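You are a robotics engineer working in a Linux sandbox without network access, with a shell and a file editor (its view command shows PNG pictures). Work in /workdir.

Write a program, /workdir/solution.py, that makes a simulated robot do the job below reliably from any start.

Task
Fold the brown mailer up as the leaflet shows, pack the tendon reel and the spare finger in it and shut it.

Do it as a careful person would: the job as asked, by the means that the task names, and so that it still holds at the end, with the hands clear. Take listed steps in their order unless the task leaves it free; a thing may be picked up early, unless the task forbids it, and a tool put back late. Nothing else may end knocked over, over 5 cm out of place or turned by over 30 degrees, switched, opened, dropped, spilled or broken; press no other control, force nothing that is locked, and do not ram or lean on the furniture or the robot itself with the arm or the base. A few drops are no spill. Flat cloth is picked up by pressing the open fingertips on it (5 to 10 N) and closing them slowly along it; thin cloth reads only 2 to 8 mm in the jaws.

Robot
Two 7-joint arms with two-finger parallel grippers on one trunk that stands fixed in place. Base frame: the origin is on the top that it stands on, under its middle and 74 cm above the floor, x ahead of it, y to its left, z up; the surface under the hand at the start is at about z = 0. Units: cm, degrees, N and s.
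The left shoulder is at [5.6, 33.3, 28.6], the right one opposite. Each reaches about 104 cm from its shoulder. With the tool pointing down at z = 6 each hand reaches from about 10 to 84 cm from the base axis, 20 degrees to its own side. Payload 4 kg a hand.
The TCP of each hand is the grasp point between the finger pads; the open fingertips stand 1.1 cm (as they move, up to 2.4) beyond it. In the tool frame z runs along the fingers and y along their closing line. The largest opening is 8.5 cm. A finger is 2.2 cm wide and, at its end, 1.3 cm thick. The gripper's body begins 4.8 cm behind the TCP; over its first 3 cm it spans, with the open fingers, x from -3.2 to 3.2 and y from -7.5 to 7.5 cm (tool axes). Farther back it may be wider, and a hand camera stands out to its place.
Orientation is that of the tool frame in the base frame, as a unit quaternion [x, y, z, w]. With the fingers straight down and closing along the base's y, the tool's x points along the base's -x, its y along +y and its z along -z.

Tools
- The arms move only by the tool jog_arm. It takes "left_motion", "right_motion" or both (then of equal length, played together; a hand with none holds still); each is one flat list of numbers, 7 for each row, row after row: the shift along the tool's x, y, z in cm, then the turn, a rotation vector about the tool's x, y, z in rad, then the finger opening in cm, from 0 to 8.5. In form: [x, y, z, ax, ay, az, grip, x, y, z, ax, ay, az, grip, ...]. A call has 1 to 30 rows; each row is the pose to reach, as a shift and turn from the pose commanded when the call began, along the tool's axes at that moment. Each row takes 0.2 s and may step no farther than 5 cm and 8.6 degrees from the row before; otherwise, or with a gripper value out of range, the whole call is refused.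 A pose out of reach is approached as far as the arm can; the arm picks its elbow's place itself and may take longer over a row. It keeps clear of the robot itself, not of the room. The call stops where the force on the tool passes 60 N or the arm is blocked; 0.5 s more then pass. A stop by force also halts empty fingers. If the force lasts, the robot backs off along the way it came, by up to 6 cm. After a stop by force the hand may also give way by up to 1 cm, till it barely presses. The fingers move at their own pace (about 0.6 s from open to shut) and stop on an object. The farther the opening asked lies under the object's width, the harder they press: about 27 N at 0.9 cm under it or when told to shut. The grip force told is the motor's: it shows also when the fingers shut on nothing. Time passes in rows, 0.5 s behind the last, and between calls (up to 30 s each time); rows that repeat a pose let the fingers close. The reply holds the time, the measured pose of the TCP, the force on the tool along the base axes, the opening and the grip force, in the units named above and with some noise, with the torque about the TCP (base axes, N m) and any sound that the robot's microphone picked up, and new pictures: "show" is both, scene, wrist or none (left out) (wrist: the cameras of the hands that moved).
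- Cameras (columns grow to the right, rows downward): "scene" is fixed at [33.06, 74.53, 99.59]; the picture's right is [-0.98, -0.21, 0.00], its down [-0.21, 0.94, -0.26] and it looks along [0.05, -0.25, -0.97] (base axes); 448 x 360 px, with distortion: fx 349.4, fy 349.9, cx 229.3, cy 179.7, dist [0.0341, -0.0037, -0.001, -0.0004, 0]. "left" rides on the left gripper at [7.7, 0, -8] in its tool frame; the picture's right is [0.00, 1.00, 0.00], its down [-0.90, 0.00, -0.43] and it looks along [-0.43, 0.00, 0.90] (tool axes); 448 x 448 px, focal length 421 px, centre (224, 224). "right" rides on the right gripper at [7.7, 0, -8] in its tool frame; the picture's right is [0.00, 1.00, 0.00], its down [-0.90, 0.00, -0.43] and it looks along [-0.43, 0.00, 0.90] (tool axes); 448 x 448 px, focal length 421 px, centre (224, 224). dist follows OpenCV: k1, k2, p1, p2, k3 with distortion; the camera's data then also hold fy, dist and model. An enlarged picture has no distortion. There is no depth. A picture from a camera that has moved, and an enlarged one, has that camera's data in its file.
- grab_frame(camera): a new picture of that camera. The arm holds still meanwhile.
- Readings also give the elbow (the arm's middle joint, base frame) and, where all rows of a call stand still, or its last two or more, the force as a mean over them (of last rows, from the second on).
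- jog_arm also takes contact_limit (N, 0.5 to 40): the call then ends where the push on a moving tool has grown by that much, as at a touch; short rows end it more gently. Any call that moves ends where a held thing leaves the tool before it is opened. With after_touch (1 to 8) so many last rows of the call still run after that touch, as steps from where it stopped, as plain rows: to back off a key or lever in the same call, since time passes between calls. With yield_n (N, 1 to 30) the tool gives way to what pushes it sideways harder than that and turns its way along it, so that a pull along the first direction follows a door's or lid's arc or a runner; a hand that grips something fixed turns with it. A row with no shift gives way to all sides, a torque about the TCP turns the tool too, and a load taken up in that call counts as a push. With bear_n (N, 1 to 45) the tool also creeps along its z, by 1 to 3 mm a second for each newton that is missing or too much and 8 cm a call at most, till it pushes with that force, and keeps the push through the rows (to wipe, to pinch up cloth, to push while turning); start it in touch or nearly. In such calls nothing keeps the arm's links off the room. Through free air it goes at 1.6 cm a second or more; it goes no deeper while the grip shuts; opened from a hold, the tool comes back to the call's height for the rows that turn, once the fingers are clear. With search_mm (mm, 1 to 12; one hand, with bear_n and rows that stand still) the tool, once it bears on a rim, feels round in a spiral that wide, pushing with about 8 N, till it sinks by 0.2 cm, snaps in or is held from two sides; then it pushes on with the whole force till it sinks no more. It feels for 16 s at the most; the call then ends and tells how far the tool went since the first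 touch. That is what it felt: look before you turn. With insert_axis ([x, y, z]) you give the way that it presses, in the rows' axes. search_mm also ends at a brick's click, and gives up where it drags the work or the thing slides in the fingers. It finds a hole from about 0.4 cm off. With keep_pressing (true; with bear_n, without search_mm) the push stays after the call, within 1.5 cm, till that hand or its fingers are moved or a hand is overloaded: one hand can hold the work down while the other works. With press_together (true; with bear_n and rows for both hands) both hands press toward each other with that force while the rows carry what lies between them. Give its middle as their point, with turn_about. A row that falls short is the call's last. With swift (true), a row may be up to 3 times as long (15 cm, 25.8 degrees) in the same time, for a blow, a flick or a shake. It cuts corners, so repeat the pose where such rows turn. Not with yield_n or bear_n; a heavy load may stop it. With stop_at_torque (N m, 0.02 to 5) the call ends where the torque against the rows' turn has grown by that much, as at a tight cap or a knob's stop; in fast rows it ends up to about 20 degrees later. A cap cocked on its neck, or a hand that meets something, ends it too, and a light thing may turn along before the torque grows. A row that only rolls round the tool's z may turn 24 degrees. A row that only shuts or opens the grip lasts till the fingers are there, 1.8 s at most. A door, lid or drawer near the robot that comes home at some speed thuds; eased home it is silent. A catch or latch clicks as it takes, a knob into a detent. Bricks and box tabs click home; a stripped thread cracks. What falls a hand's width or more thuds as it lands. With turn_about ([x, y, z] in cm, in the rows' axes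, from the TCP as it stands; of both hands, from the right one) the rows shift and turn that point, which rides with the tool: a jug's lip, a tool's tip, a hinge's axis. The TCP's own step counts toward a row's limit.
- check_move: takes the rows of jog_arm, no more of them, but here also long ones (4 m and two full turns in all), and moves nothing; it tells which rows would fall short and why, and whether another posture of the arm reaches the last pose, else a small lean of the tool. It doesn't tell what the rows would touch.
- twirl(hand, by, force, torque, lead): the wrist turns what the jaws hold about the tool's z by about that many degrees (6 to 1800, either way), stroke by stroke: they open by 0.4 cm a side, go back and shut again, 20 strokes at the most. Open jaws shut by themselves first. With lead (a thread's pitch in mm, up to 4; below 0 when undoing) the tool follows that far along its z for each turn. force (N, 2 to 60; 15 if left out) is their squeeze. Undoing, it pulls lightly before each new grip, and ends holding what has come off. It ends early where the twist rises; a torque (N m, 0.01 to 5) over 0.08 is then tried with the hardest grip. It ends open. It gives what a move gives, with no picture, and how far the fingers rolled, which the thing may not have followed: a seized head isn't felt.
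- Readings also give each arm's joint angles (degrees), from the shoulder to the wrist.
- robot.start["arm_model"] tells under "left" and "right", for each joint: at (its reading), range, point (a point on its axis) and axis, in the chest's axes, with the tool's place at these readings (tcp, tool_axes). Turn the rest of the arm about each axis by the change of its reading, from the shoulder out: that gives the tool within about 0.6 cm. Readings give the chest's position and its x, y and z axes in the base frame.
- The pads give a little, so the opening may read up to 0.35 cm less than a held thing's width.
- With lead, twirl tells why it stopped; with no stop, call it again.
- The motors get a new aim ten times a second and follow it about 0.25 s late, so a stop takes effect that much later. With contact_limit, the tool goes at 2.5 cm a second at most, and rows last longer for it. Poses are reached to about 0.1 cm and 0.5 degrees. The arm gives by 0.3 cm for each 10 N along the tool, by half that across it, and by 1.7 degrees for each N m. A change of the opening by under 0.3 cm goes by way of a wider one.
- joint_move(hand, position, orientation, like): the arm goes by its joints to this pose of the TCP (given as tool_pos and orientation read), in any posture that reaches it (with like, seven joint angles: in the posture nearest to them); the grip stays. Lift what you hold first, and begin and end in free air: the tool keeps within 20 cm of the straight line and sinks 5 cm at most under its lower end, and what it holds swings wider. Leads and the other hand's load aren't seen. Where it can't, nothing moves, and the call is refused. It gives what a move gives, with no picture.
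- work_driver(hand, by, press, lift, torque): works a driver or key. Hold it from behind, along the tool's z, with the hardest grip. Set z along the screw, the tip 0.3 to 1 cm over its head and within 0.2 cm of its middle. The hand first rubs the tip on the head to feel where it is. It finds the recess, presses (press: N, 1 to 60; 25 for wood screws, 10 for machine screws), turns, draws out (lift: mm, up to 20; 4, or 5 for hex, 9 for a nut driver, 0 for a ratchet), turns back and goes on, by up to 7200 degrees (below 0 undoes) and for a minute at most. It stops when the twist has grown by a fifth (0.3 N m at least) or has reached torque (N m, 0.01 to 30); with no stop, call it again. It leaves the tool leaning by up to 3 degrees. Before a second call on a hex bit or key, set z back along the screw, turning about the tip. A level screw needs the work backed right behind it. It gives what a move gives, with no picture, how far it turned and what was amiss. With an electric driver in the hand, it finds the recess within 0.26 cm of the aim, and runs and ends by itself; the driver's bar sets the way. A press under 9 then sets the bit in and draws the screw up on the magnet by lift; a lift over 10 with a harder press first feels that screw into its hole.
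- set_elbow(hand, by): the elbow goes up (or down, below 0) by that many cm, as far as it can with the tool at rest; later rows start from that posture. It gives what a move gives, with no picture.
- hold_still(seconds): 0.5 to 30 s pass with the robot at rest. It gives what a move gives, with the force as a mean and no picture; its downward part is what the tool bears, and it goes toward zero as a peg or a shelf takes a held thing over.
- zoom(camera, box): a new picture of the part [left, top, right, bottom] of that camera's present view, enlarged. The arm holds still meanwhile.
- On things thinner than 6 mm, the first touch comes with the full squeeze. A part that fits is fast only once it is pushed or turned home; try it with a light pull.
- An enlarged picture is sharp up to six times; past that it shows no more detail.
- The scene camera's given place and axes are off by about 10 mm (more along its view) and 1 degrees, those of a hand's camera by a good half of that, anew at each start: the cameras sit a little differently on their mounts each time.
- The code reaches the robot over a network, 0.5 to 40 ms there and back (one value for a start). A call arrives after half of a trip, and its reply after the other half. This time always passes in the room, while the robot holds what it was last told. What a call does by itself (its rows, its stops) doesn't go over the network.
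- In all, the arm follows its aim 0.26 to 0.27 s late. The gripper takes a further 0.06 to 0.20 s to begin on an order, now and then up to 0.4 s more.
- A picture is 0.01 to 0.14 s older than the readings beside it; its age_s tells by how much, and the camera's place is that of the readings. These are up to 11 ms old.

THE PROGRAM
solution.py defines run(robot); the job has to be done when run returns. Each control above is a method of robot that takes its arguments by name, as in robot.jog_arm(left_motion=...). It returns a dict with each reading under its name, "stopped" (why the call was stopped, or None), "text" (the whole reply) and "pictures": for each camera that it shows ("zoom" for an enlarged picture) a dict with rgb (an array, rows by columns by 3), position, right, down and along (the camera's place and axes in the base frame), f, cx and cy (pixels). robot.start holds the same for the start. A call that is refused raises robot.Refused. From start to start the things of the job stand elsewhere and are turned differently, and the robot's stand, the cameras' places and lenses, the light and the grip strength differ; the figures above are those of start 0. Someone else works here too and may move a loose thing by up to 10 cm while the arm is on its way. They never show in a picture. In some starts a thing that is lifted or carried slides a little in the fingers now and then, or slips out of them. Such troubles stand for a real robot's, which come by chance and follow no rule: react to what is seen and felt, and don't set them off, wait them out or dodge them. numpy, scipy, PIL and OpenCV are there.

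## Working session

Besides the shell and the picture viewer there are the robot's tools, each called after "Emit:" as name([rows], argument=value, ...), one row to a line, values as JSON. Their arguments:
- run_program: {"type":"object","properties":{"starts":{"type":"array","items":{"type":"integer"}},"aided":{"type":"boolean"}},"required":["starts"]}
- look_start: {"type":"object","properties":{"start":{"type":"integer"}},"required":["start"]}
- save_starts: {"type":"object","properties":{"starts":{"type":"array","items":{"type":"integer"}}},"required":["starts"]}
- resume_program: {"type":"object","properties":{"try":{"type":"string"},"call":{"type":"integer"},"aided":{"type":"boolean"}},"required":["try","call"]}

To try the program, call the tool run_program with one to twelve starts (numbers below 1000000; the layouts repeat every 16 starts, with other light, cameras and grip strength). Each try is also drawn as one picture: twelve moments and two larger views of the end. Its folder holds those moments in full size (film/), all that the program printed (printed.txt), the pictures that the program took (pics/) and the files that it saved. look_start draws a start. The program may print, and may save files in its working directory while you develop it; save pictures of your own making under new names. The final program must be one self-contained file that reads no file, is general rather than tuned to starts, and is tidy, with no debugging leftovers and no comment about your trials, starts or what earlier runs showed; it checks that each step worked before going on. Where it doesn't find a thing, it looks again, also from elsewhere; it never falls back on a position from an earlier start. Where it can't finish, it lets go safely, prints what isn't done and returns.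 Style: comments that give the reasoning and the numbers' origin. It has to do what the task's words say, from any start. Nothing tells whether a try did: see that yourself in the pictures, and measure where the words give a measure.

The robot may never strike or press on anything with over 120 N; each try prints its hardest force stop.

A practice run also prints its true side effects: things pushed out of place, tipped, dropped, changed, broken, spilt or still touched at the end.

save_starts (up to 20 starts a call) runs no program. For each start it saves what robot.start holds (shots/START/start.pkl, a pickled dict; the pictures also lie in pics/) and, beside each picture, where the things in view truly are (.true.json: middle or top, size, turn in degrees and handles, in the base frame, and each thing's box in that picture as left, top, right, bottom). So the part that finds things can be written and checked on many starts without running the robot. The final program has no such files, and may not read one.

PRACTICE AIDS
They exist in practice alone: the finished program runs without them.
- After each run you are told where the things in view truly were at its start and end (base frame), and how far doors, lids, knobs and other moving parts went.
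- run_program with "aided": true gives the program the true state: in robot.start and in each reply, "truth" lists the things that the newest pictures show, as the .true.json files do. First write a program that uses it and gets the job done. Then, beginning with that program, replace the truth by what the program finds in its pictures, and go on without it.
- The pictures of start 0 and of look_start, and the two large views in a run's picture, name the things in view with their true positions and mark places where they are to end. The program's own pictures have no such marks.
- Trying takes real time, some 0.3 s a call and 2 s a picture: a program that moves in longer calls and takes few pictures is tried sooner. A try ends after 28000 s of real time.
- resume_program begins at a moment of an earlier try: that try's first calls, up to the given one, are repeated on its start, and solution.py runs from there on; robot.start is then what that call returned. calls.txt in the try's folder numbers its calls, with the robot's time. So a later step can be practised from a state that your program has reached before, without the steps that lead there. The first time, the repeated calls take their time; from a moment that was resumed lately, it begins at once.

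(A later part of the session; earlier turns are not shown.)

```bash
cd /workdir; cat src/c_plan.py
```

```text
# ---------------------------------------------------------------------------- the room

Thing = namedtuple('Thing', 'site size')           # lying on the table: (x, y, yaw) and its box


def to_local(site, points):
    return (np.asarray(points, float) - [site[0], site[1], 0]) @ rot(Z, site[2])


class Table(namedtuple('Table', 'yaw low high')):
    """Its extent along its own axes; its +Y is towards the wall."""

    def depth(self, points):
        """How far inside its edge."""
        q = to_local((0, 0, self.yaw), points)[..., :2]
        return np.minimum(q - self.low, self.high - q).min(-1)


def box_distance(points, low, high):
    beyond = np.maximum(np.subtract(low, points), points - high)
    return norm(np.maximum(beyond, 0)) + np.minimum(beyond.max(-1), 0)


def rod_distance(points, a, b, radius):
    a, b = np.array(a, float), np.array(b, float)
    along = np.clip((points - a) @ (b - a) / ((b - a) @ (b - a)), 0, 1)
    return norm(points - a - along[..., None] * (b - a)) - radius


class Room:
    """Distance to everything that must not be touched, kept on a grid."""
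    CORNER, CELL, SHAPE = (-66, -105, 0), 1.5, (112, 141, 56)

    def __init__(self, table=None, leaflet=None):
        self.table, self.leaflet = table, leaflet
        self.points = p = np.moveaxis(np.indices(self.SHAPE, 'f4'), 0, -1) * self.CELL + np.array(self.CORNER, 'f4')
        columns = [rod_distance(p, shoulder - 40 * Z, shoulder, 4.7) for shoulder in SHOULDER.values()]
        trunk = [np.maximum(norm(p[..., :2] + (1.5, 0)) - 4.6, p[..., 2] - 9),    # its foot,
                 box_distance(p, (-12, -3, 8), (8, 3, 13)),                       # its bracket
                 rod_distance(p, (-1, 0, 10), (-22, 0, 75), 3.5)]                 # and its pole
        around = [np.full(self.SHAPE, 99.)]
        if leaflet is not None:                                                   # an easel leaning back
            q = to_local(leaflet, p)
            around.append(np.maximum(box_distance(q, (-21.3, -9.8, -9), (21.3, 300, 27)),
                                     -(q[..., 1] + 9.8) * 0.87 + q[..., 2] * 0.49))
        if table is not None:
            # The wall is behind the table.  At either end, a counter of the usual size (90 cm high,
            # 62 deep) may stand against that wall, with jars on it a hand's length from its edge.
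            q = to_local((0, 0, table.yaw), p) - [0, table.high[1], 0]
            q[..., 0] = np.maximum(q[..., 0] - table.high[0], table.low[0] - q[..., 0])
            around += [-q[..., 1], box_distance(q, (2.5, -63, -9), (300, 99, 16.5)), box_distance(q, (14, -60, -9), (300, 99, 38))]
        self.trunk, self.own, self.furniture = (np.minimum.reduce(parts).astype('f4')
                                                for parts in (trunk, trunk + columns, around))
        self.set_things([])

    def set_things(self, things):
        self.around = self.furniture.copy()
        for thing in things:
            q = to_local(thing.site, self.points[:, :, :12])
            half = np.array(thing.size) / 2
            near = box_distance(q, -half * [1, 1, 9], half * [1, 1, 2])
            self.around[:, :, :12] = np.minimum(self.around[:, :, :12], near)
        self.grid = np.minimum(self.own, self.around)

    def gap(self, points, grid=None):
        """Interpolated between the cells; OpenCV does that for two axes many times faster than SciPy."""
        x, y, z = (np.clip((np.asarray(points)[..., k].astype('f4').ravel() - self.CORNER[k]) / self.CELL, 0, size - 1.05)
                   for k, size in enumerate(self.SHAPE))
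        sheet, width = (self.grid if grid is None else grid).reshape(-1, self.SHAPE[2]), min(len(x), 4096)
        if not width:
            return np.zeros(np.shape(points)[:-1])
        columns, rows = (np.resize(part, (-(-len(x) // width), width)) for part in (z, y + np.floor(x) * self.SHAPE[1]))
        near, far = (cv2.remap(sheet[skip:], columns, rows, cv2.INTER_LINEAR).ravel()[:len(x)] for skip in (0, self.SHAPE[1]))
        return (near + (far - near) * (x - np.floor(x))).reshape(np.shape(points)[:-1])

    def arm_gap(self, balls, first=0):
        """The two balls next to the shoulder are left out: they always overlap its own column."""
        keep = np.r_[first:len(BALLS) + 5, -3:0]
        return (self.gap(balls[..., keep, :]) - ARM_RADII[keep]).min(-1)


# ---------------------------------------------------------------------------- choosing strokes and sites

def placed(sites, poses):
    """Poses of the mailer frame in the base frame; arrays of sites and of poses broadcast."""
    sites = np.asarray(sites, float)
    turn = rot(Z, sites[..., 2])
    return Pose(apply(turn, poses.p) + sites * [1, 1, 0], turn @ poses.R, poses.grip)


def shifted(poses, by):
    return [pose._replace(p=pose.p + by) for pose in poses]


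def picked(poses, *index):
    return Pose(*(part[index] for part in poses))


def comfort(room, hand, poses):
    """Least margin of each pose, to the joints' limits and (less 1 cm) to the room."""
    ease = posture(hand, poses.p, poses.R)[2]
    fine = ease > 0
    balls = arm_balls(hand, poses.p[fine], poses.R[fine], np.broadcast_to(poses.grip, ease.shape)[fine])[0]
    ease[fine] = np.minimum(ease[fine], room.arm_gap(balls) - 1)
    return ease


def margins(room, step, sites, worker, wanted=0.):
    """Margins of a step's strokes and of its holds at each site; over 3 cm is as good as any.

    Whatever has fallen below the wanted margin is not looked at any further.
    """
    strokes = np.tile(np.minimum(3 * step.stroke_room, step.limit[worker]), (len(sites), 1))
    for key in range(step.keys.p.shape[1]):
        i, j = np.nonzero(strokes > wanted)
        strokes[i, j] = np.minimum(strokes[i, j], comfort(room, worker, placed(sites[i], picked(step.keys, j, key))))
    if step.kind == 'wall':                                       # it begins at table height: best not at the table's edge
        beside = placed(sites[:, None], picked(step.keys, slice(None), 1))
        support = room.table.depth(beside.p + beside.R[..., 2] * 2.4)
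        strokes = np.minimum(strokes, 0.4 + np.maximum(abs(support + 1) - 2.2, 0))
    if not step.may_hold:
        return strokes, np.full((len(sites), 1), 3.)
    holds = np.minimum(3 * step.hold_room, 3) * ((strokes > wanted) @ (2 * step.apart > wanted))
    for poses in (step.hovers, step.hold_poses):
        i, j = np.nonzero(holds > wanted)
        poses = placed(sites[i], picked(poses, j))
        holds[i, j] = np.minimum(holds[i, j], comfort(room, OTHER[worker], poses))
    pressing = np.array([hold.kind in ('base', 'flap') for hold in step.holds])[j]
    holds[i, j] = np.minimum(holds[i, j], np.where(pressing, room.table.depth(poses.p + poses.R[..., 2] * 2) - 4.5, 3))
    return strokes, holds


def best_margin(room, step, sites, wanted):
    """For each site, the margin of the step's best pair of stroke and hold."""
    best = np.full(len(sites), -9.)
    for worker, k in itertools.product(HANDS, range(0, len(sites), 300)):
        strokes, holds = margins(room, step.prepare(), sites[k:k + 300], worker, wanted)
        for i in np.nonzero((strokes.max(1) > wanted) & (holds.max(1) > wanted))[0]:
            best[k + i] = max(best[k + i], np.minimum(np.minimum(strokes[i, :, None], holds[i]), 2 * step.apart).max())
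    return best


Plan = namedtuple('Plan', 'margin worker number stroke hold')


def plans(room, step, site, held=None):
    """The ways to do a step where the mailer lies, best first; `held` is the (hand, hold) in use."""
    @functools.cache
    def working(worker, i):
        poses = placed(site, stacked(step.strokes[i]))
        return comfort(room, worker, poses).min(), arm_balls(worker, *poses)[0][::4]

    options = []
    for worker in HANDS:
        (strokes,), (holds,) = margins(room, step.prepare(), site[None], worker)
        for i in np.nonzero(strokes > 0)[0]:
            strokes[i] = min(strokes[i], working(worker, i)[0])
        pairs = np.minimum(np.minimum(strokes[:, None], holds), 2 * step.apart)
        merit = pairs + 0.15 * (strokes[:, None] + holds + np.minimum(step.apart, 4)) - step.twist / 60
        merit -= 0.03 * lean_of(step.keys.R[:, 2, None])          # upright is surer
        for hand, number in step.tried:                           # what has failed is likely to fail again
            merit -= (hand == worker) * (0.3 + (np.arange(len(strokes))[:, None] == number))
        if step.may_hold:
            merit -= 0.01 * lean_of(step.hold_poses.R)
            merit += [held is not None and held[0] != worker and held[1] is hold for hold in step.holds]
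        options += [(-merit[i, j], pairs[i, j], worker, i, j) for i, j in zip(*np.nonzero(pairs > 0))]
    for _, margin, worker, i, j in sorted(options)[:200]:
        if step.may_hold:
            one, other = working(worker, i)[1], arm_balls(OTHER[worker], *placed(site, step.holds[j].pose))[0]
            links = slice(len(BALLS), None)
            if min(balls_gap(one, ARM_RADII, other[links], LINK_RADII).min(),
                   balls_gap(one[:, links], LINK_RADII, other, ARM_RADII).min()) < 2.5:
                continue
        yield Plan(margin, worker, i, step.strokes[i], step.holds[j])


class Slides:
    """All the sites that the card can be slid to without brushing anything, and the ways there."""
    REACH, CELL, TURN = 32, 1.0, 5

    def __init__(self, room, site, folds, tight=False):
        self.room = room
        rim = np.concatenate([on_panel(name, along_outline(panel.outline, 3), folds) for name, panel in PANELS.items()])
        self.rim = rim[np.unique((rim / 1.5).round(), axis=0, return_index=True)[1]]
        steps = np.arange(-self.REACH, self.REACH + 1) * self.CELL
        # A flat blank can only be drawn along under the fingertips, which does not turn it.
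        turns = np.arange(0, 360, self.TURN) if 'front wall' in folds else [0]
        self.sites = site + np.stack(np.meshgrid(steps, steps, turns, indexing='ij'), -1)
        self.start, self.pinched = np.array(site, float), 'front wall' in folds
        dots, unheld = raised_dots(folds), raised_dots(folds, set(PANELS) - {'front wall'})
        self.holds = [hold for hold in HOLDS if hold.kind in (('pinch',) if self.pinched else ('base', 'flap'))
                      and min(hand_gap(hold.pose._replace(grip=hold.hover.grip), dots, slice(2, None)),
                              hand_gap(hold.pose, unheld), hand_gap(hold.hover, dots)) > 0.4]
        # A flat flap fits under an arm's column, but is only taken there if it starts there or room is tight.
        flat = self.rim[:, 2] < 0.5
        tight = tight or (flat.any() and self.clearance(self.start, room.own, self.rim[flat]) < 0.15)
        parts = (room.around, self.rim), (room.own, self.rim[~flat]), (room.trunk if tight else room.own, self.rim[flat])
        self.tests = [(grid, rim, self.clearance(self.start, grid, rim) - 0.15) for grid, rim in parts if len(rim)]
        free = np.stack([self.is_clear(layer) for layer in np.moveaxis(self.sites, 2, 0)], -1)
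        regions = ndimage.label(np.tile(free, 3), np.ones((3, 3, 3)))[0]      # three times round, as yaws wrap
        free = (regions == regions[self.REACH, self.REACH, len(turns)]).reshape(*free.shape[:2], 3, -1).any(2) & free
        free[free] = self.can_hold(self.sites[free])
        index = np.arange(free.size).reshape(free.shape)
        links = []
        for move in itertools.product((-1, 0, 1), repeat=3):
            if move > (0, 0, 0) and abs(move[2]) < len(turns):
                neighbour = np.roll(index, move, (0, 1, 2))
                both = free & free.flat[neighbour]
                both[[0, -1]] = both[:, [0, -1]] = False
                cost = norm(np.multiply(move, (self.CELL, self.CELL, self.TURN * 0.2)))
                links.append((index[both], neighbour[both], np.full(both.sum(), cost)))
        a, b, cost = map(np.concatenate, zip(*links))
        self.cost, self.previous = dijkstra(sparse.csr_matrix((cost, (a, b)), shape=(free.size,) * 2), False,
                                            index[self.REACH, self.REACH, 0], return_predecessors=True)
        self.coarse = (index[2::3, 2::3, ::2] if len(turns) > 1 else index[::2, ::2]).ravel()
        self.sites = self.sites.reshape(-1, 3)

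    def clearance(self, sites, grid=None, rim=None):
        return self.room.gap(to_world(sites[..., None, :], self.rim if rim is None else rim), grid).min(-1)

    def is_clear(self, sites):
        """A card that starts close to something may take a while to get clear."""
        corners = to_world(sites[..., None, :], np.pad(PANELS['base'].outline, ((0, 0), (0, 1))))
        support = self.room.table.depth(corners)
        away = norm((sites - self.start)[..., :2]) + abs(wrap((sites - self.start)[..., 2])) * 0.2
        free = (support.mean(-1) > 4) | (away < 6)
        for grid, rim, at_start in self.tests:
            free[free] = self.clearance(sites[free], grid, rim) > np.minimum(at_start + 0.08 * away[free], 1.2)
        return free

    def hold_margin(self, hand, hold, sites):
        poses = placed(sites, hold.pose._replace(grip=np.full(len(sites), hold.pose.grip)))
        support = 9 if self.pinched else self.room.table.depth(poses.p + poses.R[..., 2] * 2) - 4.5
        return np.minimum(comfort(self.room, hand, poses), support)

    def can_hold(self, sites):
        found = site_distance(sites, self.start) < 0.1
        for hold, hand in itertools.product(sorted(self.holds, key=lambda hold: hold.pose.R[2, 2]), HANDS):
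            if not found.all():
                found[~found] = self.hold_margin(hand, hold, sites[~found]) > 0.8
        return found

    def route(self, goal):
        """Sites along the way to one of self.sites, with the grid's stairs cut off."""
        cells = [goal]
        while self.previous[cells[-1]] >= 0:
            cells.append(self.previous[cells[-1]])
        sites = self.sites[cells[::-1]]
        sites[:, 2] = np.unwrap(sites[:, 2], period=360)
        route, k = [sites[0]], 0
        while k < len(sites) - 1:
            for j in range(len(sites) - 1, k, -1):
                line = np.linspace(sites[k], sites[j], j - k + 1)[1:]
                if j == k + 1 or (self.is_clear(line).all() and self.can_hold(line).all()):
                    break
            route += list(np.linspace(sites[k], sites[j], 3 * (j - k) + 1)[1:])
            k = j
        return np.array(route)


def site_distance(a, b):
    """Five degrees count as much as a centimetre."""
    change = np.subtract(a, b)
    return np.hypot(norm(change[..., :2]), wrap(change[..., 2]) * 0.2)


def better_site(room, slides, steps, wanted, to_pick=()):
    """The index of the reachable site that suits the longest run of the coming steps, or None.

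    The box keeps a hand's width from the points `to_pick`, if it can.
    """
    cells = np.nonzero(np.isfinite(slides.cost))[0]
    cells = cells if len(cells) < 1500 else np.intersect1d(cells, slides.coarse)
    cells = cells[slides.clearance(slides.sites[cells]) > np.clip(slides.clearance(slides.start) - 0.15, 0.5, 1.2)]
    for site in steps[0].barred:
        cells = cells[site_distance(slides.sites[cells], site) > 7]
    for point in to_pick:
        roomy = norm(to_world(slides.sites[cells, None], slides.rim)[..., :2] - point[:2]).min(-1) > 10
        cells = cells[roomy] if roomy.sum() > 50 else cells
    least, runs = np.full(len(cells), 2.), []
    for step in steps:
        least = np.minimum(least, best_margin(room, step, slides.sites[cells], wanted))
        cells, least = cells[least > wanted], least[least > wanted]
        if not len(cells):
            break
        order = np.argsort(slides.cost[cells] * 0.02 - least)
        runs.append(cells[order[:45:3]])
        cells, least = cells[order[:1500]], least[order[:1500]]
    for count in range(len(runs), 0, -1):                         # so far the arms were looked at one by one
        for cell in runs[count - 1]:
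            found = (next(plans(room, step, slides.sites[cell]), None) for step in steps[:count])
            if all(plan and plan.margin > wanted for plan in found):
                return cell
    return None


# ---------------------------------------------------------------------------- ways through free air

def polar(hand, pose):
    """A pose as heading and distance from the arm's column, height, lean (2) and roll.

    The roll is counted as the last joint counts it, so that straight lines in these numbers
    never run through that joint's end.
    """
    offset, axis = pose.p - SHOULDER[hand], pose.R[:, 2]
    lean = lean_of(pose.R) * -axis[:2] / (norm(axis[:2]) + 1e-12)
    straight = leaned(pose.R, lean + 1e-12, -norm(lean))
    elbow, wrist, _ = posture(hand, pose.p, pose.R)
    joint = heading((wrist - elbow) @ pose.R)
    roll = joint + wrap(heading(straight[:, 0]) - heading(offset) - joint)
    return np.array([heading(offset), norm(offset[:2]), pose.p[2], *lean, roll])


def from_polar(hand, rows, grip):
    rows = np.asarray(rows, float)
    p = SHOULDER[hand] * [1, 1, 0] + rot(Z, rows[:, 0])[..., 0] * rows[:, 1:2] + rows[:, 2:3] * Z
    lean = Rotation.from_rotvec(np.radians(np.stack([-rows[:, 4], rows[:, 3], 0 * rows[:, 0]], -1))).as_matrix()
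    return Pose(p, lean @ upright(rows[:, 0] + rows[:, 5]), np.full(len(rows), grip))


POLAR_CM = np.array([0.75, 1, 1, 0.5, 0.5, 0.4])                 # what a unit of each is worth as a way


def polar_line(a, b):
    return np.linspace(a, b, int(norm((b - a) * POLAR_CM) / 1.5) + 2)[1:]


def air_route(room, hand, start, goal, other_balls, card_dots, load, until):
    """Poses from start to goal that keep clear of everything, or None.

    Tried in turn: straight, up and over, and (until that processor time) two random trees grown
    towards each other.  `load` are balls (x, y, z, radius) in the tool frame.  Next to its ends a
    way need be no roomier than they are.
    """
    ends = np.array([polar(hand, start), polar(hand, goal)])
    load = np.reshape(load, (-1, 4))

    def gaps(rows):
        poses = from_polar(hand, rows, goal.grip)
        balls, ease = arm_balls(hand, *poses)
        found = [ease + 1.5, room.arm_gap(balls), balls_gap(balls, ARM_RADII, other_balls, ARM_RADII) - 0.5,
                 (balls[..., 2] - ARM_RADII).min(-1) - 0.5, [hand_gap(Pose(*pose), card_dots) for pose in zip(*poses)]]
        if len(load):
            carried = poses.p[:, None] + load[:, :3] @ np.swapaxes(poses.R, -1, -2)
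            found += [(room.gap(carried) - load[:, 3]).min(-1), balls_gap(carried, load[:, 3], other_balls, ARM_RADII),
                      balls_gap(carried, load[:, 3], card_dots, np.zeros(len(card_dots))),
                      room.table.depth(poses.p) - 4]                  # what slips out is to land on the table
        return np.transpose(found)

    at_ends = gaps(ends)
    if at_ends[1, 2] < -0.5:                                      # the other arm is where this one is to go
        return None

    def free_run(a, b):
        """The rows from a towards b, as far as they are free."""
        rows = polar_line(a, b)
        away = norm((rows[:, None] - ends) * POLAR_CM)
        wanted = np.minimum((at_ends + 0.05 * away[..., None]).min(1), 1.6) - 0.15
        return rows[np.logical_and.accumulate((gaps(rows) >= wanted).all(1))]

    def is_free(a, b):
        return len(free_run(a, b)) == len(polar_line(a, b))

    def grown():
        random = np.random.default_rng(0)
        trees = [[[end]] for end in ends]                         # each node is its way from the root
        for k in itertools.takewhile(lambda _: time.process_time() < until, range(200)):
            aim = ends[random.integers(2)] + (random.normal(size=6) * [30, 12, 6, 16, 16, 50] + [0, 0, 14, 0, 0, 0]) * random.random()
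            met = []
            for tree in trees[::(-1) ** k]:
                way = min(tree, key=lambda way: norm((way[-1] - aim) * POLAR_CM))
                run = free_run(way[-1], aim)
                if not len(run):
                    break
                tree.append(way + [run[-1]])
                met.append(tree[-1])
                if len(met) == 2 and np.allclose(run[-1], aim):
                    there, back = met[::(-1) ** k]
                    return there + back[-2::-1]
                aim = run[-1]
        return None

    simple = [ends] + [[ends[0], *(np.r_[end[:2], max(end[2], height), end[3:]] for end in ends), ends[1]]
                       for height in (ends[:, 2].max() + 3, 20, 28, 36)]
    corners = next((way for way in simple if all(map(is_free, way, way[1:]))), None)
    corners = grown() if corners is None else corners
    if corners is None:
        return None
    rows, k = [], 0
    while k < len(corners) - 1:                                   # leave out the corners that are not needed
        j = next(j for j in range(len(corners) - 1, k, -1) if j == k + 1 or is_free(corners[k], corners[j]))
        rows, k = rows + list(polar_line(corners[k], corners[j])), j
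    return [Pose(*pose) for pose in zip(*from_polar(hand, rows, goal.grip))]


def resting_poses(room, hand, near, avoid):
    """High, upright poses for an idle hand that keep clear of these arm balls, nearest first."""
    rows = np.array(list(itertools.product(range(-150, 151, 12), (30, 38, 46, 54), (27, 34), [0], [0], (-90, 0, 90))))
    poses = from_polar(hand, rows, near.grip)
    balls = arm_balls(hand, *poses)[0]
    margin = np.minimum(comfort(room, hand, poses), balls_gap(balls[:, None], ARM_RADII, avoid, ARM_RADII).min(1) / 2.5)
    cost = norm((rows - polar(hand, near)) * POLAR_CM) - 12 * np.minimum(margin, 4)
    return [Pose(*(part[k] for part in poses)) for k in np.argsort(cost) if margin[k] > 1.5]
```

```bash
cd /workdir; cat src/d_arms.py src/f_looking.py
```

```text
# ---------------------------------------------------------------------------- driving the arms

class Arms:
    """The robot's controls in terms of poses in the base frame."""

    def __init__(self, robot, room):
        self.robot, self.room, self.reading, self.clicks = robot, room, robot.start, 0
        self.aim = {hand: self.pose(hand) for hand in HANDS}     # what each hand was last told
        self.pressing = None                                      # (hand, force) while one holds the card down
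        self.loads = {}                                           # of a hand that carries: balls (x, y, z, radius) in its frame

    def pose(self, hand):
        return Pose(np.array(self.reading[f'{hand}_tool_pos'], float),
                    Rotation.from_quat(self.reading[f'{hand}_orientation']).as_matrix(),
                    float(np.clip(self.reading[f'{hand}_grip_width'], 0, OPEN)))

    def force(self, hand):
        return np.array(self.reading.get(f'{hand}_mean force', self.reading[f'{hand}_wrist_force']), float)

    def torque(self, hand):
        """About the TCP, in N cm."""
        return np.array(self.reading[f'{hand}_wrist_torque'], float) * 100

    def balls(self, hand):
        return arm_balls(hand, *self.pose(hand), np.array(self.reading[f'{hand}_elbow'], float))[0]

    def call(self, control, **arguments):
        try:
            reading = getattr(self.robot, control)(**arguments)
        except self.robot.Refused as refusal:
            raise Trouble(f'{control} was refused: {refusal}') from refusal
        self.clicks += 'click' in reading['text']
        if 'left_tool_pos' in reading:
            self.reading = reading
        return reading

    def settle(self, hand, turn=False):
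        """Count from where the hand is.  After a stop the robot does so too, also for its turn."""
        pose, aim = self.pose(hand), self.aim[hand]
        self.aim[hand] = Pose(pose.p, pose.R if turn else aim.R, aim.grip)

    def move(self, hand, poses, stride=4.6, swing=8.2, **options):
        """Run through these poses, a row each or more if far apart.  Returns why it stopped."""
        if self.pressing and self.pressing[0] == hand:
            self.pressing = None
        while poses:
            origin, rows = self.aim[hand], []
            for pose in poses:
                last = rows[-1] if rows else origin
                turn = rotvec(last.R.T @ pose.R)
                count = int(max(norm(pose.p - last.p) / stride, np.degrees(norm(turn)) / swing)) + 1
                rows += [Pose(last.p + (pose.p - last.p) * share, last.R @ Rotation.from_rotvec(turn * share).as_matrix(), pose.grip)
                         for share in np.arange(1, count + 1) / count]
            batch = list(itertools.takewhile(lambda row: norm(rotvec(origin.R.T @ row.R)) < 2.6, rows[:30]))
            if self.safe_rows(hand, batch) < len(batch):
                self.raise_elbow(hand, 3)
                batch = batch[:self.safe_rows(hand, batch)]
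                if not batch:
                    raise Stuck(f'the {hand} elbow has no room')
            motion = [float(value) for row in batch
                      for value in (*(row.p - origin.p) @ origin.R, *rotvec(origin.R.T @ row.R), row.grip)]
            reading = self.call('jog_arm', **{f'{hand}_motion': motion}, **options)
            self.aim[hand], poses, stopped = batch[-1], rows[len(batch):], reading['stopped']
            if 'out of reach' in reading['text'] and norm(self.pose(hand).p - batch[-1].p) > 0.5:
                stopped = stopped or 'out of reach'
            if stopped:
                self.settle(hand, True)
                if 'held thing left' not in stopped or hand in self.loads:
                    return stopped
                # Also told when fingertips merely come off the card: go on from the nearest row.
                poses = rows[np.argmin([norm(row.p - self.aim[hand].p) for row in batch]):]
                if self.pressing:
                    self.settle(self.pressing[0], True)
                    self.keep_pressing(*self.pressing)
            elif 'bear_n' in options:
                # The robot has crept on by itself, and its aim lies ahead by what the arm gives.
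                way = origin.R @ options['insert_axis']
                give = options['bear_n'] * (0.015 + 0.015 * (way @ origin.R[:, 2]) ** 2)
                crept = way * ((self.pose(hand).p - batch[-1].p) @ way + give)
                self.aim[hand], *poses = [row._replace(p=row.p + crept) for row in [batch[-1]] + poses]
        return None

    def elbows(self, hand, rows):
        """Where the elbow will be at these rows: the robot turns its joints by the least that makes each step."""
        model, angles, elbows = self.robot.start['arm_model'][hand], np.array(self.reading[f'{hand}_joint angles'], float), []
        for row, share in itertools.product(rows, (0.5, 1)):
            R, shift, axes, points = np.eye(3), SHOULDER[hand] * Z, [], []
            for axis, point, change in zip(model['axis'], model['point'], angles - model['at']):
                axes.append(R @ axis)
                points.append(R @ point + shift)
                turn = rot(axes[-1], change)
                R, shift = turn @ R, turn @ (shift - points[-1]) + points[-1]
            p, tool = R @ model['tcp'] + shift, R @ np.transpose(model['tool_axes'])
            jacobian = np.hstack([np.cross(axes, p - points), axes]).T
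            step = np.linalg.pinv(jacobian) @ np.r_[row.p - p, rotvec(row.R @ tool.T)] * share
            elbows.append(points[3] + step[:3] @ np.cross(axes[:3], points[3] - points[:3]))
            angles += np.degrees(step)
        return np.array(elbows[1::2])

    def safe_rows(self, hand, rows):
        """That way the elbow drifts to the side, while the plans count on its being up.  How many rows keep it clear?"""
        planned, real = (self.room.arm_gap(arm_balls(hand, *stacked(rows), elbows)[0], len(BALLS))
                         for elbows in (None, self.elbows(hand, rows)))
        now = self.room.arm_gap(self.balls(hand), len(BALLS))
        return np.logical_and.accumulate(real > np.clip(np.minimum(planned - 2, now - 0.3), min(now - 0.3, 0.1), 2.5)).sum()

    def raise_elbow(self, hand, tolerance):
        """One call takes back about half of the drift."""
        for _ in range(3):
            if norm(posture(hand, *self.pose(hand)[:2])[0] - self.reading[f'{hand}_elbow']) > tolerance:
                self.call('set_elbow', hand=hand, by=10)

    def shift(self, hand, by, **options):
        return self.move(hand, [self.aim[hand]._replace(p=self.aim[hand].p + by)], **options)

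    def grip(self, hand, opening):
        self.move(hand, [self.aim[hand]._replace(grip=opening)] * 5)

    def touch(self, hand, by, force, stride=0.2):
        """Go slowly until something is felt."""
        return self.shift(hand, by, stride=stride, contact_limit=force) is not None

    def bear(self, hand, poses, force, way=-Z, **options):
        """Run through poses while the robot keeps up a push."""
        return self.move(hand, poses, bear_n=force, insert_axis=(way @ self.aim[hand].R).tolist(), **options)

    def keep_pressing(self, hand, force, pose=None):
        self.bear(hand, [pose or self.aim[hand]] * (4 if pose else 8), force, keep_pressing=True)
        self.pressing = hand, force

# ---------------------------------------------------------------------------- getting about

class Flying:
    """Takes the hands through the air, past all that is known to be there."""

    def __init__(self, robot):
        self.room = Room()
        self.arms = Arms(robot, self.room)
        self.site = None                  # of the mailer
        self.seen = {}                    # its fold angles, as last seen
        self.held = None                  # (hand, hold) while it is being held
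        self.pondering_since = None       # processor time at which the search for the next flight began

    def card_dots(self):
        return raised_dots({}) if self.site is None else to_world(self.site, raised_dots(self.seen))

    def fly(self, hand, route):
        arms = self.arms
        # The route's poses are 1.5 cm apart: take longer strides except next to its ends.
        rows = [pose for k, pose in enumerate(route, 1 - len(route))
                if k % (2 if min(-k, k + len(route)) < 7 else 3) == 0]
        arms.settle(hand)
        stopped = arms.move(hand, rows)
        there = arms.pose(hand)
        if stopped and stopped != 'out of reach':
            raise Trouble(f'the {hand} hand was stopped on its way: {stopped}')
        if norm(there.p - route[-1].p) > 1 or norm(rotvec(there.R.T @ route[-1].R)) > 0.06:
            raise Stuck(f'the {hand} hand did not get where it was sent')
        arms.raise_elbow(hand, 6.5)
        arms.settle(hand)

    def try_flights(self, flights):
        """Do these (hand, goal) flights one after the other, provided that there is a way for all."""
        arms, routes = self.arms, []
        self.pondering_since = self.pondering_since or time.process_time()
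        poses, balls = ({hand: get(hand) for hand in HANDS} for get in (arms.pose, arms.balls))
        for hand, goal in flights:
            routes.append(air_route(self.room, hand, poses[hand], goal, balls[OTHER[hand]], self.card_dots(),
                                    arms.loads.get(hand, ()), self.pondering_since + 25))
            if routes[-1] is None:
                return False
            poses[hand], balls[hand] = goal, arm_balls(hand, *goal)[0]
        self.pondering_since = None
        try:
            for (hand, _), route in zip(flights, routes):
                self.fly(hand, route)
        except Stuck:
            return False
        return True

    def asides(self, hand, poses):
        """A few flights that put an idle hand where the other one can take these poses."""
        avoid = np.concatenate([arm_balls(OTHER[hand], *poses)[0], self.arms.balls(OTHER[hand])[None]])
        return [(hand, pose) for pose in resting_poses(self.room, hand, self.arms.aim[hand], avoid)[:45:15]]

    def rise(self):
        """Take the free hands well above the card, unless the other one is busy."""
        for hand in HANDS:
            if not (self.held or self.arms.loads) and self.arms.pose(hand).p[2] < 24:
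                any(self.try_flights([aside]) for aside in self.asides(hand, stacked([self.arms.pose(OTHER[hand])])))

    def travel(self, hand, goal, then=None):
        """Fly one hand; the other one steps aside if it is in the way.

        `then` are the poses that this hand is to work through, with the other one above the card's reach.
        """
        idle, poses = OTHER[hand], stacked([goal]) if then is None else then
        clear = (balls_gap(self.arms.balls(idle), ARM_RADII, arm_balls(hand, *poses)[0], ARM_RADII).min() > 3
                 and (then is None or self.arms.pose(idle).p[2] > 25))
        return ((clear and self.try_flights([(hand, goal)]))
                or any(self.try_flights([aside, (hand, goal)]) for aside in self.asides(idle, poses)))

    def meet(self, goals):
        """Fly both hands to their goals, in whichever order leaves room."""
        orders = [[(hand, goals[hand]) for hand in order] for order in (HANDS, HANDS[::-1])]
        return (any(self.try_flights(order) for order in orders)
                or any(self.try_flights([aside, first, second]) for first, second in orders
                       for aside in self.asides(second[0], stacked([first[1]]))))


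# ---------------------------------------------------------------------------- looking

class Looking(Flying):
    """Finds things with the hands' cameras; the fixed one is too coarse for the card's edges."""

    def __init__(self, robot):
        super().__init__(robot)
        self.lenses = {hand: Lens() for hand in HANDS}
        self.lying = {}                   # the sites of the items that are still on the table

    def view(self, hand):
        picture = self.arms.call('grab_frame', camera=hand)['pictures'][hand]
        return View(picture, robot_balls(*map(self.arms.balls, HANDS)), self.lenses[hand])

    def look_round(self, inwards):
        """Six pictures from each hand, turned round high up and this far towards the robot's middle."""
        arms, rows, views = self.arms, {}, []
        middle = np.mean([[SHOULDER[hand], arms.pose(hand).p] for hand in HANDS], (0, 1))
        for hand in HANDS:
            pose = arms.pose(hand)
            rows[hand] = polar(hand, pose._replace(p=pose.p + inwards * unit((middle - pose.p) * [1, 1, 0])))
            rows[hand][1:5] = np.clip(rows[hand][1], 28, 44), 44, 0, 0
            arms.shift(hand, Z * max(38 - pose.p[2], 0))
            if not self.try_flights([(hand, picked(from_polar(hand, [rows[hand]], OPEN), 0))]):
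                rows[hand] = polar(hand, arms.pose(hand))
        for hand, row in rows.items():
            for roll in np.arange(-150, 151, 60) * (-1 if row[5] > 0 else 1):
                goal = np.r_[row[:5], roll]
                arms.move(hand, [Pose(*pose) for pose in zip(*from_polar(hand, polar_line(row, goal)[::-4][::-1], OPEN))])
                views.append(self.view(hand))
                row = goal
            self.lenses[hand].wood = self.lenses[hand].wood or table_colour(views[-6:])
        return views

    def survey(self):
        """Find the blank, the table, the leaflet and the items."""
        views = []
        for inwards in (10, 16, -12):
            views += self.look_round(inwards)
            site, match = find(views, card_pattern({}))
            if match > 0.5:
                self.site = fit_card(views, site, {}, calibrate=True).site
                table = find_table(views, self.site)
                leaflet, match = find(views, LEAFLET, table, None, (table.yaw, 25))
                if match > 0.5:
                    break
        else:
            raise Trouble('the blank and its leaflet were not found')
        self.room = self.arms.room = Room(table, leaflet)
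        for item in LOOKS:
            self.note(item, find_item(views, item, table)[0])
        # The flat blank is a known pattern: seen from several sides, it shows how each camera sits on its mount.
        close = []
        for hand in HANDS * 3:
            close += self.look_at_card(close, [hand])
        fit = fit_card(views + close, self.site, {}, calibrate=True)
        self.site = fit.site
        if fit.share < 0.75:
            self.find_card()
        for item in LOOKS:
            self.locate(item)

    def look_at(self, target, distance, hands=HANDS, unlike=(), worth=None):
        """A list with one picture of the target, from another side than the views `unlike`; or an empty one.

        `worth` tells how many cm of travel a camera's place is worth.
        """
        worth = worth or (lambda camera: 300 * camera.sees(target + ring(5, 0)).mean())
        arms, poses, options = self.arms, looking_poses(target, distance), []
        busy = set(arms.loads) | set(self.held[:1] if self.held else ())
        for hand in set(hands) - busy:
            now, other = polar(hand, arms.pose(hand)), arms.balls(OTHER[hand])
            for k in np.nonzero(comfort(self.room, hand, poses) > 1)[0]:
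                pose = picked(poses, k)
                balls = arm_balls(hand, *pose)[0]
                crowded, camera = balls_gap(balls, ARM_RADII, other, ARM_RADII) < 3, hand_camera(pose, robot_balls(balls, other))
                if not (crowded and busy):
                    novel = min([0.7 * distance] + [norm(camera.p - view.p) for view in unlike]) / distance
                    cost = norm((polar(hand, pose) - now) * POLAR_CM) + 60 * crowded
                    options.append((cost - 150 * novel - worth(camera), hand, k))
        for _, hand, k in sorted(options)[:12:2]:
            if self.try_flights([(hand, picked(poses, k))]) if busy else self.travel(hand, picked(poses, k)):
                return [self.view(hand)]
        return []

    def look_at_card(self, unlike, hands=HANDS, names=(), wide=False):
        """A picture with many of the card's edges in it, above all those of the panels named."""
        sets = [points[shows] for points, _, shows in (card_edges(self.seen, part) for part in (PANELS, family(names)) if part)]
        sets[0] = sets[0][::3]
        middle = np.mean([(points.min(0) + points.max(0)) / 2 for points in sets], 0)

        def worth(camera):
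            return sum(200 * in_sight(camera, self.site, self.seen, points).mean() for points in sets)

        for distance in (55, 46) if wide else (46, 38, 55) if 'back wall' not in self.seen else (40, 48, 33):
            views = self.look_at(to_world(self.site, middle), distance, hands, unlike, worth)
            if views:
                return views
        return []

    def find_card(self, step=None):
        """Measure the site and the folds anew, after a try at this step if one is given."""
        self.rise()
        names = step.goal if step else ()
        views = self.look_at_card([], names=names)
        for wide, sure in ((False, SURE), (True, SURE), (True, 0.9 * SURE)):
            views += self.look_at_card(views, names=names, wide=wide)
            if not views:
                continue
            fit = read_card(views, self.site, self.seen, step)
            if fit.share < SURE:                                  # somebody may have moved it
                site = find(views, card_pattern(self.seen), self.room.table, self.site, (self.site[2], 40))[0]
                fit = max(fit, read_card(views, site, self.seen, step), key=lambda fit: fit.share)
            if fit.share >= sure and fit.doubt < 0.25:
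                self.site, self.seen = fit.site, fit.folds
                return
        raise Trouble('the mailer was not found again')

    def card_has_moved(self, hands=HANDS):
        """A glance from where the hands stand.  It only raises the alarm: so close up, few edges show."""
        views = [self.view(hand) for hand in hands]
        here, elsewhere = (fit_card(views, self.site, self.seen, reach) for reach in (0, 1.5))
        return here.doubt < 9 and (here.share < max(0.6, elsewhere.share - 0.1) or site_distance(here.site, self.site) > 0.6)

    def note(self, item, site):
        """Where an item lies on the table now; None once it is taken."""
        self.lying = {other: place for other, place in {**self.lying, item: site}.items() if place is not None}
        self.mind(self.lying)

    def mind(self, items):
        """Keep clear of just these items."""
        self.room.set_things([Thing(self.lying[item], item.size) for item in items])

    def locate(self, item, near=None):
        """Find an item close up; failing that from further off, and at last all over the table."""
        table, near = self.room.table, self.lying[item] if near is None else near
        views, spots = [], level_grid((15, 0), 75, 25).reshape(-1, 3)
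        spots = spots[table.depth(spots) > 3]
        spots = [near * [1, 1, 0]] * 2 + list(spots[np.argsort(norm(spots - near * [1, 1, 0]))])
        for spot in [None] + spots:
            if spot is not None:
                views += self.look_at(spot, 48, unlike=views[-1:])
                near, match = find_item(views[-1:], item, table) if views else (near, 0)
                if match < 0.5:
                    continue
            close = self.look_at(near * [1, 1, 0], 26) or self.look_at(near * [1, 1, 0], 34)
            site, match = find_item(close, item, table, near) if close else (near, 0)
            if match > 0.7:
                return self.note(item, site)
        raise Trouble(f'the {item.name} was not found')
```

```bash
cd /workdir; sed -n 1,270p src/g_job.py
```

```text
# ---------------------------------------------------------------------------- holding and sliding the card

class Holding(Looking):
    def __init__(self, robot):
        super().__init__(robot)
        self.folds = {}                   # the angles that the steps so far were meant to leave
        self.anchor = None                # the holder's pose and the site when it first touched
        self.false_alarms = 0

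    def moved_meanwhile(self, hands=HANDS):
        """Whether a glance before touching the card called for a proper look, which is then done."""
        if self.false_alarms or not self.card_has_moved(hands):
            self.false_alarms = 0
            return False
        before = self.site
        self.find_card()
        self.false_alarms = site_distance(self.site, before) < 1.5
        return True

    def take_hold(self, hand, hold, force):
        arms = self.arms
        pose = placed(self.site, hold.pose)
        if hold.kind in ('pinch', 'lid'):
            astride = backed_off(placed(self.site, hold.hover), -7)
            if arms.move(hand, [astride], contact_limit=5):
                raise Trouble('a finger met the edge that it was to pass')
            arms.move(hand, [pose._replace(grip=3.5)] + [pose] * 5)
            self.anchor, self.held = (pose, self.site), (hand, hold)
            if not 0.08 < arms.pose(hand).grip < 0.7:
                raise Trouble('the jaws did not shut on the card')
            if hold.kind == 'pinch':
                self.seen = {**self.seen, 'front wall': 90}
        else:
            arms.move(hand, [pose._replace(p=pose.p + Z * 0.7)], stride=1.5)
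            if not arms.touch(hand, -1.3 * Z, 2.5):
                raise Trouble('nothing to hold down where the card should be')
            self.anchor, self.held, self.seen = (arms.pose(hand), self.site), (hand, hold), {**self.seen, 'base': 0}
            arms.keep_pressing(hand, force)
            self.even_out(hand, force)
        self.follow_holder()

    def even_out(self, hand, force):
        """The arm twists under load: share the push between both tips and take out any drag."""
        arms = self.arms
        for _ in range(3):
            pose, push, aim = arms.pose(hand), arms.force(hand), arms.aim[hand]
            tip = pose.p + pose.R[:, 2] * tip_z(pose.grip)
            axis = unit(np.cross(pose.R[:, 1], Z))
            torque = (arms.torque(hand) - np.cross(tip - pose.p, push)) @ axis
            if abs(torque) < 0.8 * force and norm(push[:2]) < 0.15 * force:
                break
            turn = rot(axis, torque * 0.02)                       # the wrist gives 0.017 degrees per N cm
            evened = Pose(tip + turn @ (aim.p - tip) + push * [1, 1, 0] / 35, turn @ aim.R, aim.grip)
            arms.keep_pressing(hand, force, evened)

    def follow_holder(self):
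        """The card goes with the fingers that hold it, which give a little under load."""
        (then, site), now = self.anchor, self.arms.pose(self.held[0])
        turn = wrap(heading(now.R @ then.R.T @ X))
        tips = [pose.p + pose.R[:, 2] * tip_z(now.grip) for pose in (then, now)]
        centre = tips[1] + rot(Z, turn) @ (site * [1, 1, 0] - tips[0])
        self.site = np.array([*centre[:2], site[2] + turn])

    def let_go(self):
        if not self.held:
            return
        arms, (hand, hold) = self.arms, self.held
        arms.settle(hand)
        if hold.kind in ('pinch', 'lid'):
            arms.move(hand, [arms.aim[hand]._replace(grip=3.5)] * 3 + [backed_off(placed(self.site, hold.hover), -7)] * 2)
            if hold.kind == 'pinch' and not locked(self.seen):
                self.seen = {**self.seen, 'front wall': 73}       # it springs back until a side holds it
        else:
            arms.bear(hand, [arms.aim[hand]] * 6, 2.5)            # ease off first, or the card is flicked along
            self.follow_holder()
            arms.shift(hand, Z * 1.5, stride=0.5)
        self.held = None
        arms.move(hand, [placed(self.site, hold.hover)], stride=2)

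    def slide(self, slides, goal):
        """Draw the card to another site, taking a new hold wherever the last one runs out."""
        arms, route, holds, k = self.arms, slides.route(goal), slides.holds, 0
        poses = placed(route[:, None], stacked([hold.pose for hold in holds]))
        margin = {hand: np.transpose([slides.hold_margin(hand, hold, route) for hold in holds]) for hand in HANDS}
        while k < len(route) - 1:
            options = []
            for hand in HANDS:
                least = np.minimum.accumulate(margin[hand][k:])
                options += [(run - 1, min(least[run - 1, j], 3) - holds[j].pose.R[2, 2] * 4, hand, j)
                            for j, run in enumerate((least > 0.1).sum(0)) if run > 1]
            if not options:
                raise Trouble('no hand can slide the card any further')
            run, _, hand, j = max(options)
            self.let_go()
            way = Pose(poses.p[k:k + run + 1, j], poses.R[k:k + run + 1, j], OPEN)
            if not self.travel(hand, placed(self.site, holds[j].hover), then=way):
                raise Trouble('no free way to the card')
            if k == 0 and self.moved_meanwhile([hand]):
                raise Trouble('the card has been moved')
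            self.take_hold(hand, holds[j], 8)
            # Aim at the planned sites, whatever the hold has done to the card.
            aim = arms.aim[hand]
            grasp = Pose(to_local(self.site, aim.p), rot(Z, -self.site[2]) @ aim.R, aim.grip)
            rows = [placed(site, grasp) for site in route[k + run:k:-3][::-1]]
            if slides.pinched:
                arms.move(hand, [row._replace(p=row.p + Z * 0.1) for row in rows] + rows[-1:])
            else:
                arms.bear(hand, [aim._replace(p=row.p) for row in rows], 8, stride=0.5)
            self.follow_holder()
            self.let_go()
            k += run


# ---------------------------------------------------------------------------- bending

class Bending(Holding):
    def press_edge(self, hand, beside, out, push):
        """Slide a fingertip along the table until it presses on the card's edge.

        The card is 2.4 mm thick and the arm finds its aim to 1 mm, so the tip's height is set by
        force: it bears lightly on the table, where the arm gives 1 cm for 33 N.
        """
        arms = self.arms
        arms.move(hand, [beside._replace(p=beside.p + Z * 0.6)], stride=1.5)
        if not arms.touch(hand, -1.0 * Z, 2.5):                   # beyond the table's edge: go by the known height
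            overhangs = self.room.table.depth(beside.p + beside.R[:, 2] * 2.4) < -3
            arms.move(hand, shifted([beside], Z * (-0.3 if overhangs else 0.03)))
            arms.bear(hand, [arms.aim[hand]] * 14, push, -out)
            return True
        table = arms.pose(hand).p[2]
        lightly = min(0.5 * push, 4)
        arms.shift(hand, Z * (arms.force(hand)[2] - lightly) / 33)
        arms.shift(hand, -out * 0.8, stride=0.4)
        for attempt in range(6):
            force, above = arms.force(hand), arms.pose(hand).p[2] - table
            if above > CARD / 2:
                return False
            # More than this, and the push might all be the table's friction.
            if attempt and 0.8 < force[2] < push and force @ out > max(0.6 * force[2] + 0.3 * push, 0.7 * push):
                return True
            rise = (force[2] - lightly) / 33 - max(above, 0) * (force[2] < 0.8)
            arms.bear(hand, [arms.aim[hand]._replace(p=arms.aim[hand].p + Z * rise)] * 10, push, -out)
        return True

    def start_flap(self, hand, lift, beside):
        """Lift a flat flap by its edge until it stays a little above the table.

        Returns where the tool met the edge, or None if the edge slipped off.
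        """
        arms, turn = self.arms, rot(Z, self.site[2])
        out = turn @ lift.out
        pressing = self.press_edge(hand, beside, out, lift.push)
        felt, edge, carried = arms.pose(hand), arms.aim[hand], False
        if pressing:
            give = lift.push / 22                                 # arm and card give 1 cm for 22 N
            arc = [edge._replace(p=edge.p + out * give + turn @ swung(
                       lift, {name: share * angle for name, angle in lift.top.items()}, give))
                   for share in np.r_[np.arange(0.04, 0.6, 0.05), 0.7, 0.85, 1, 1, 1]]
            if lift.panel != 'tuck flap':
                arms.bear(hand, arc, lift.push, -out)
            else:                                                 # a constant push would buckle the lid
                arms.move(hand, arc)
            carried = norm(arms.force(hand)) > 2
            arms.move(hand, [*arc[-4:-8:-1], arc[-7]._replace(p=arc[-7].p + out * (give + 2.2))])
        arms.move(hand, [beside._replace(p=felt.p + out * 1.8 + Z * 0.7)])
        arms.settle(hand)
        return felt.p if carried else None

    def wall_path(self, step, hand, path):
        """Start a wall that lies flat, and return the rest of its stroke from where the edge is felt."""
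        arms, lift = self.arms, LIFTS[step.subject]
        if is_begun(lift, step.before):
            return path[4:]
        for _ in range(4):
            felt = self.start_flap(hand, lift, path[1])
            if felt is not None:
                break
        else:
            raise Trouble('the edge kept slipping off the finger')
        # Take the edge anew, now well up on the finger.
        out, offset = rot(Z, self.site[2]) @ lift.out, felt - path[2].p
        path[7] = path[7]._replace(p=path[7].p + out * 0.3)
        arms.move(hand, shifted(path[4:8], offset), stride=2.5)
        arms.bear(hand, [arms.aim[hand]] * 9, 0.7 * lift.push, -out)
        return shifted(path[8:], offset + out * ((arms.aim[hand].p - path[7].p - offset) @ out + 0.3))

    def raise_side(self, step, hand, path):
        """The holder tilts the card about the far side's crease meanwhile."""
        arms, holder = self.arms, OTHER[hand]
        out, level = rot(Z, self.site[2]) @ X * SIGN[step.subject], arms.aim[holder]
        tilt = self.site * [1, 1, 0] - out * HALF_X, rot(np.cross(out, Z), SIDE_TILT)
        path, offset = [swivelled(pose, *tilt) for pose in path], 0
        arms.move(holder, [swivelled(level, *tilt)] * 2, swing=1)
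        arms.move(hand, [path[1]], stride=1.5)
        if side_point(step.subject, self.seen)[1] < 1.2:          # still flat: feel for its edge
            arms.bear(hand, [arms.aim[hand]] * 12, 3.5, -out)
            offset = out * np.clip((arms.aim[hand].p - path[2].p) @ out + 0.2, -1, 1)
        stopped = arms.move(hand, shifted(path[3:], offset))
        arms.move(holder, [level] * 2, swing=1)
        return stopped

    def bend(self, step, plan):
        arms, hand = self.arms, plan.worker
        path = [placed(self.site, pose) for pose in plan.stroke]
        if step.kind == 'side':
            stopped = self.raise_side(step, hand, path)
        elif step.kind == 'wall':
            stopped = arms.move(hand, self.wall_path(step, hand, path))
        elif arms.move(hand, [path[1]], contact_limit=5):
            raise Trouble('a finger met the card too early')
        elif step.kind == 'seat':
            arms.touch(hand, -1.2 * Z, 3)
            arms.bear(hand, [arms.aim[hand]] * 14, min(15 + 8 * len(step.tried), 45))
            stopped = arms.move(hand, path[3:], stride=0.5)
        elif step.kind == 'upright':
            # Near 150 degrees the ears come up against the sides; from there on it takes force and time.
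            lowest = np.argmin([pose.p[2] for pose in path])
            arms.move(hand, path[2:lowest])
            arms.bear(hand, [arms.aim[hand]] * 60, 35)
            stopped = arms.move(hand, path[lowest:])
        else:
            stopped = arms.move(hand, path[2:])
        self.seen = {**self.seen, **{name: angle for name, angle in step.bent.items() if angle != step.before.get(name)}}
        if self.held:
            self.follow_holder()
        if stopped:
            raise Trouble(stopped)


# ---------------------------------------------------------------------------- packing

class Packing(Bending):
    def __init__(self, robot):
        super().__init__(robot)
        self.carried = None               # (item, hand, the pose that it was picked up in)
        self.left_at = None               # where an item last left the jaws
        self.packed = []

    def picks(self, item, hand, strokes, card_dots):
        """For each stroke, the best pose to pick an item up in and its margin."""
        sites, found = self.lying[item] + np.outer(item.yaws, Z), []
        self.mind(set(self.lying) - {item})
        for *_, pose in strokes:
            poses = placed(sites, Pose(pose.p - (*item.place, OVER_FLOOR), pose.R, np.full(len(sites), min(pose.grip + 3.2, OPEN))))
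            margin = np.minimum(*(comfort(self.room, hand, poses._replace(p=poses.p + Z * up)) for up in (0, 9))) + 0.7
            goal, merit = polar(hand, placed(self.site, pose))[5], np.full(len(sites), -99.)
            for k in np.nonzero(margin > 0)[0]:
                above = [picked(poses, k)._replace(p=poses.p[k] + Z * up) for up in (0, 3, 6, 9)]
                margin[k] = min(margin[k], *(2 * hand_gap(pose, card_dots) - 0.8 for pose in above))
                merit[k] = min(margin[k], 2.5) - abs(polar(hand, above[0])[5] - goal) / 200
            found.append((picked(poses, merit.argmax()), margin[merit.argmax()]))
        self.mind(self.lying)
        return found

    def is_holding(self, item, hand):
        return abs(self.arms.pose(hand).grip - item.size[1]) < 0.65

    def pick(self, item, hand, stroke):
        """Look once more from just above, since the item may have been moved; then take it and lift it."""
        arms = self.arms
        for _ in range(5):
            before, [(pose, margin)] = self.lying[item], self.picks(item, hand, [stroke], self.card_dots())
            if margin < 0 or not self.travel(hand, pose._replace(p=pose.p + Z * 9), then=stacked([pose])):
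                raise Trouble(f'the {hand} hand cannot get at the {item.name}')
            site, match = find_item([self.view(hand)], item, self.room.table, before)
            self.note(item, site) if match > 0.7 else self.locate(item)
            [(pose, margin)] = self.picks(item, hand, [stroke], self.card_dots())
            if margin > 0 and norm(pose.p + Z * 9 - arms.pose(hand).p) < 2 and norm(rotvec(pose.R.T @ arms.pose(hand).R)) < 0.2:
```

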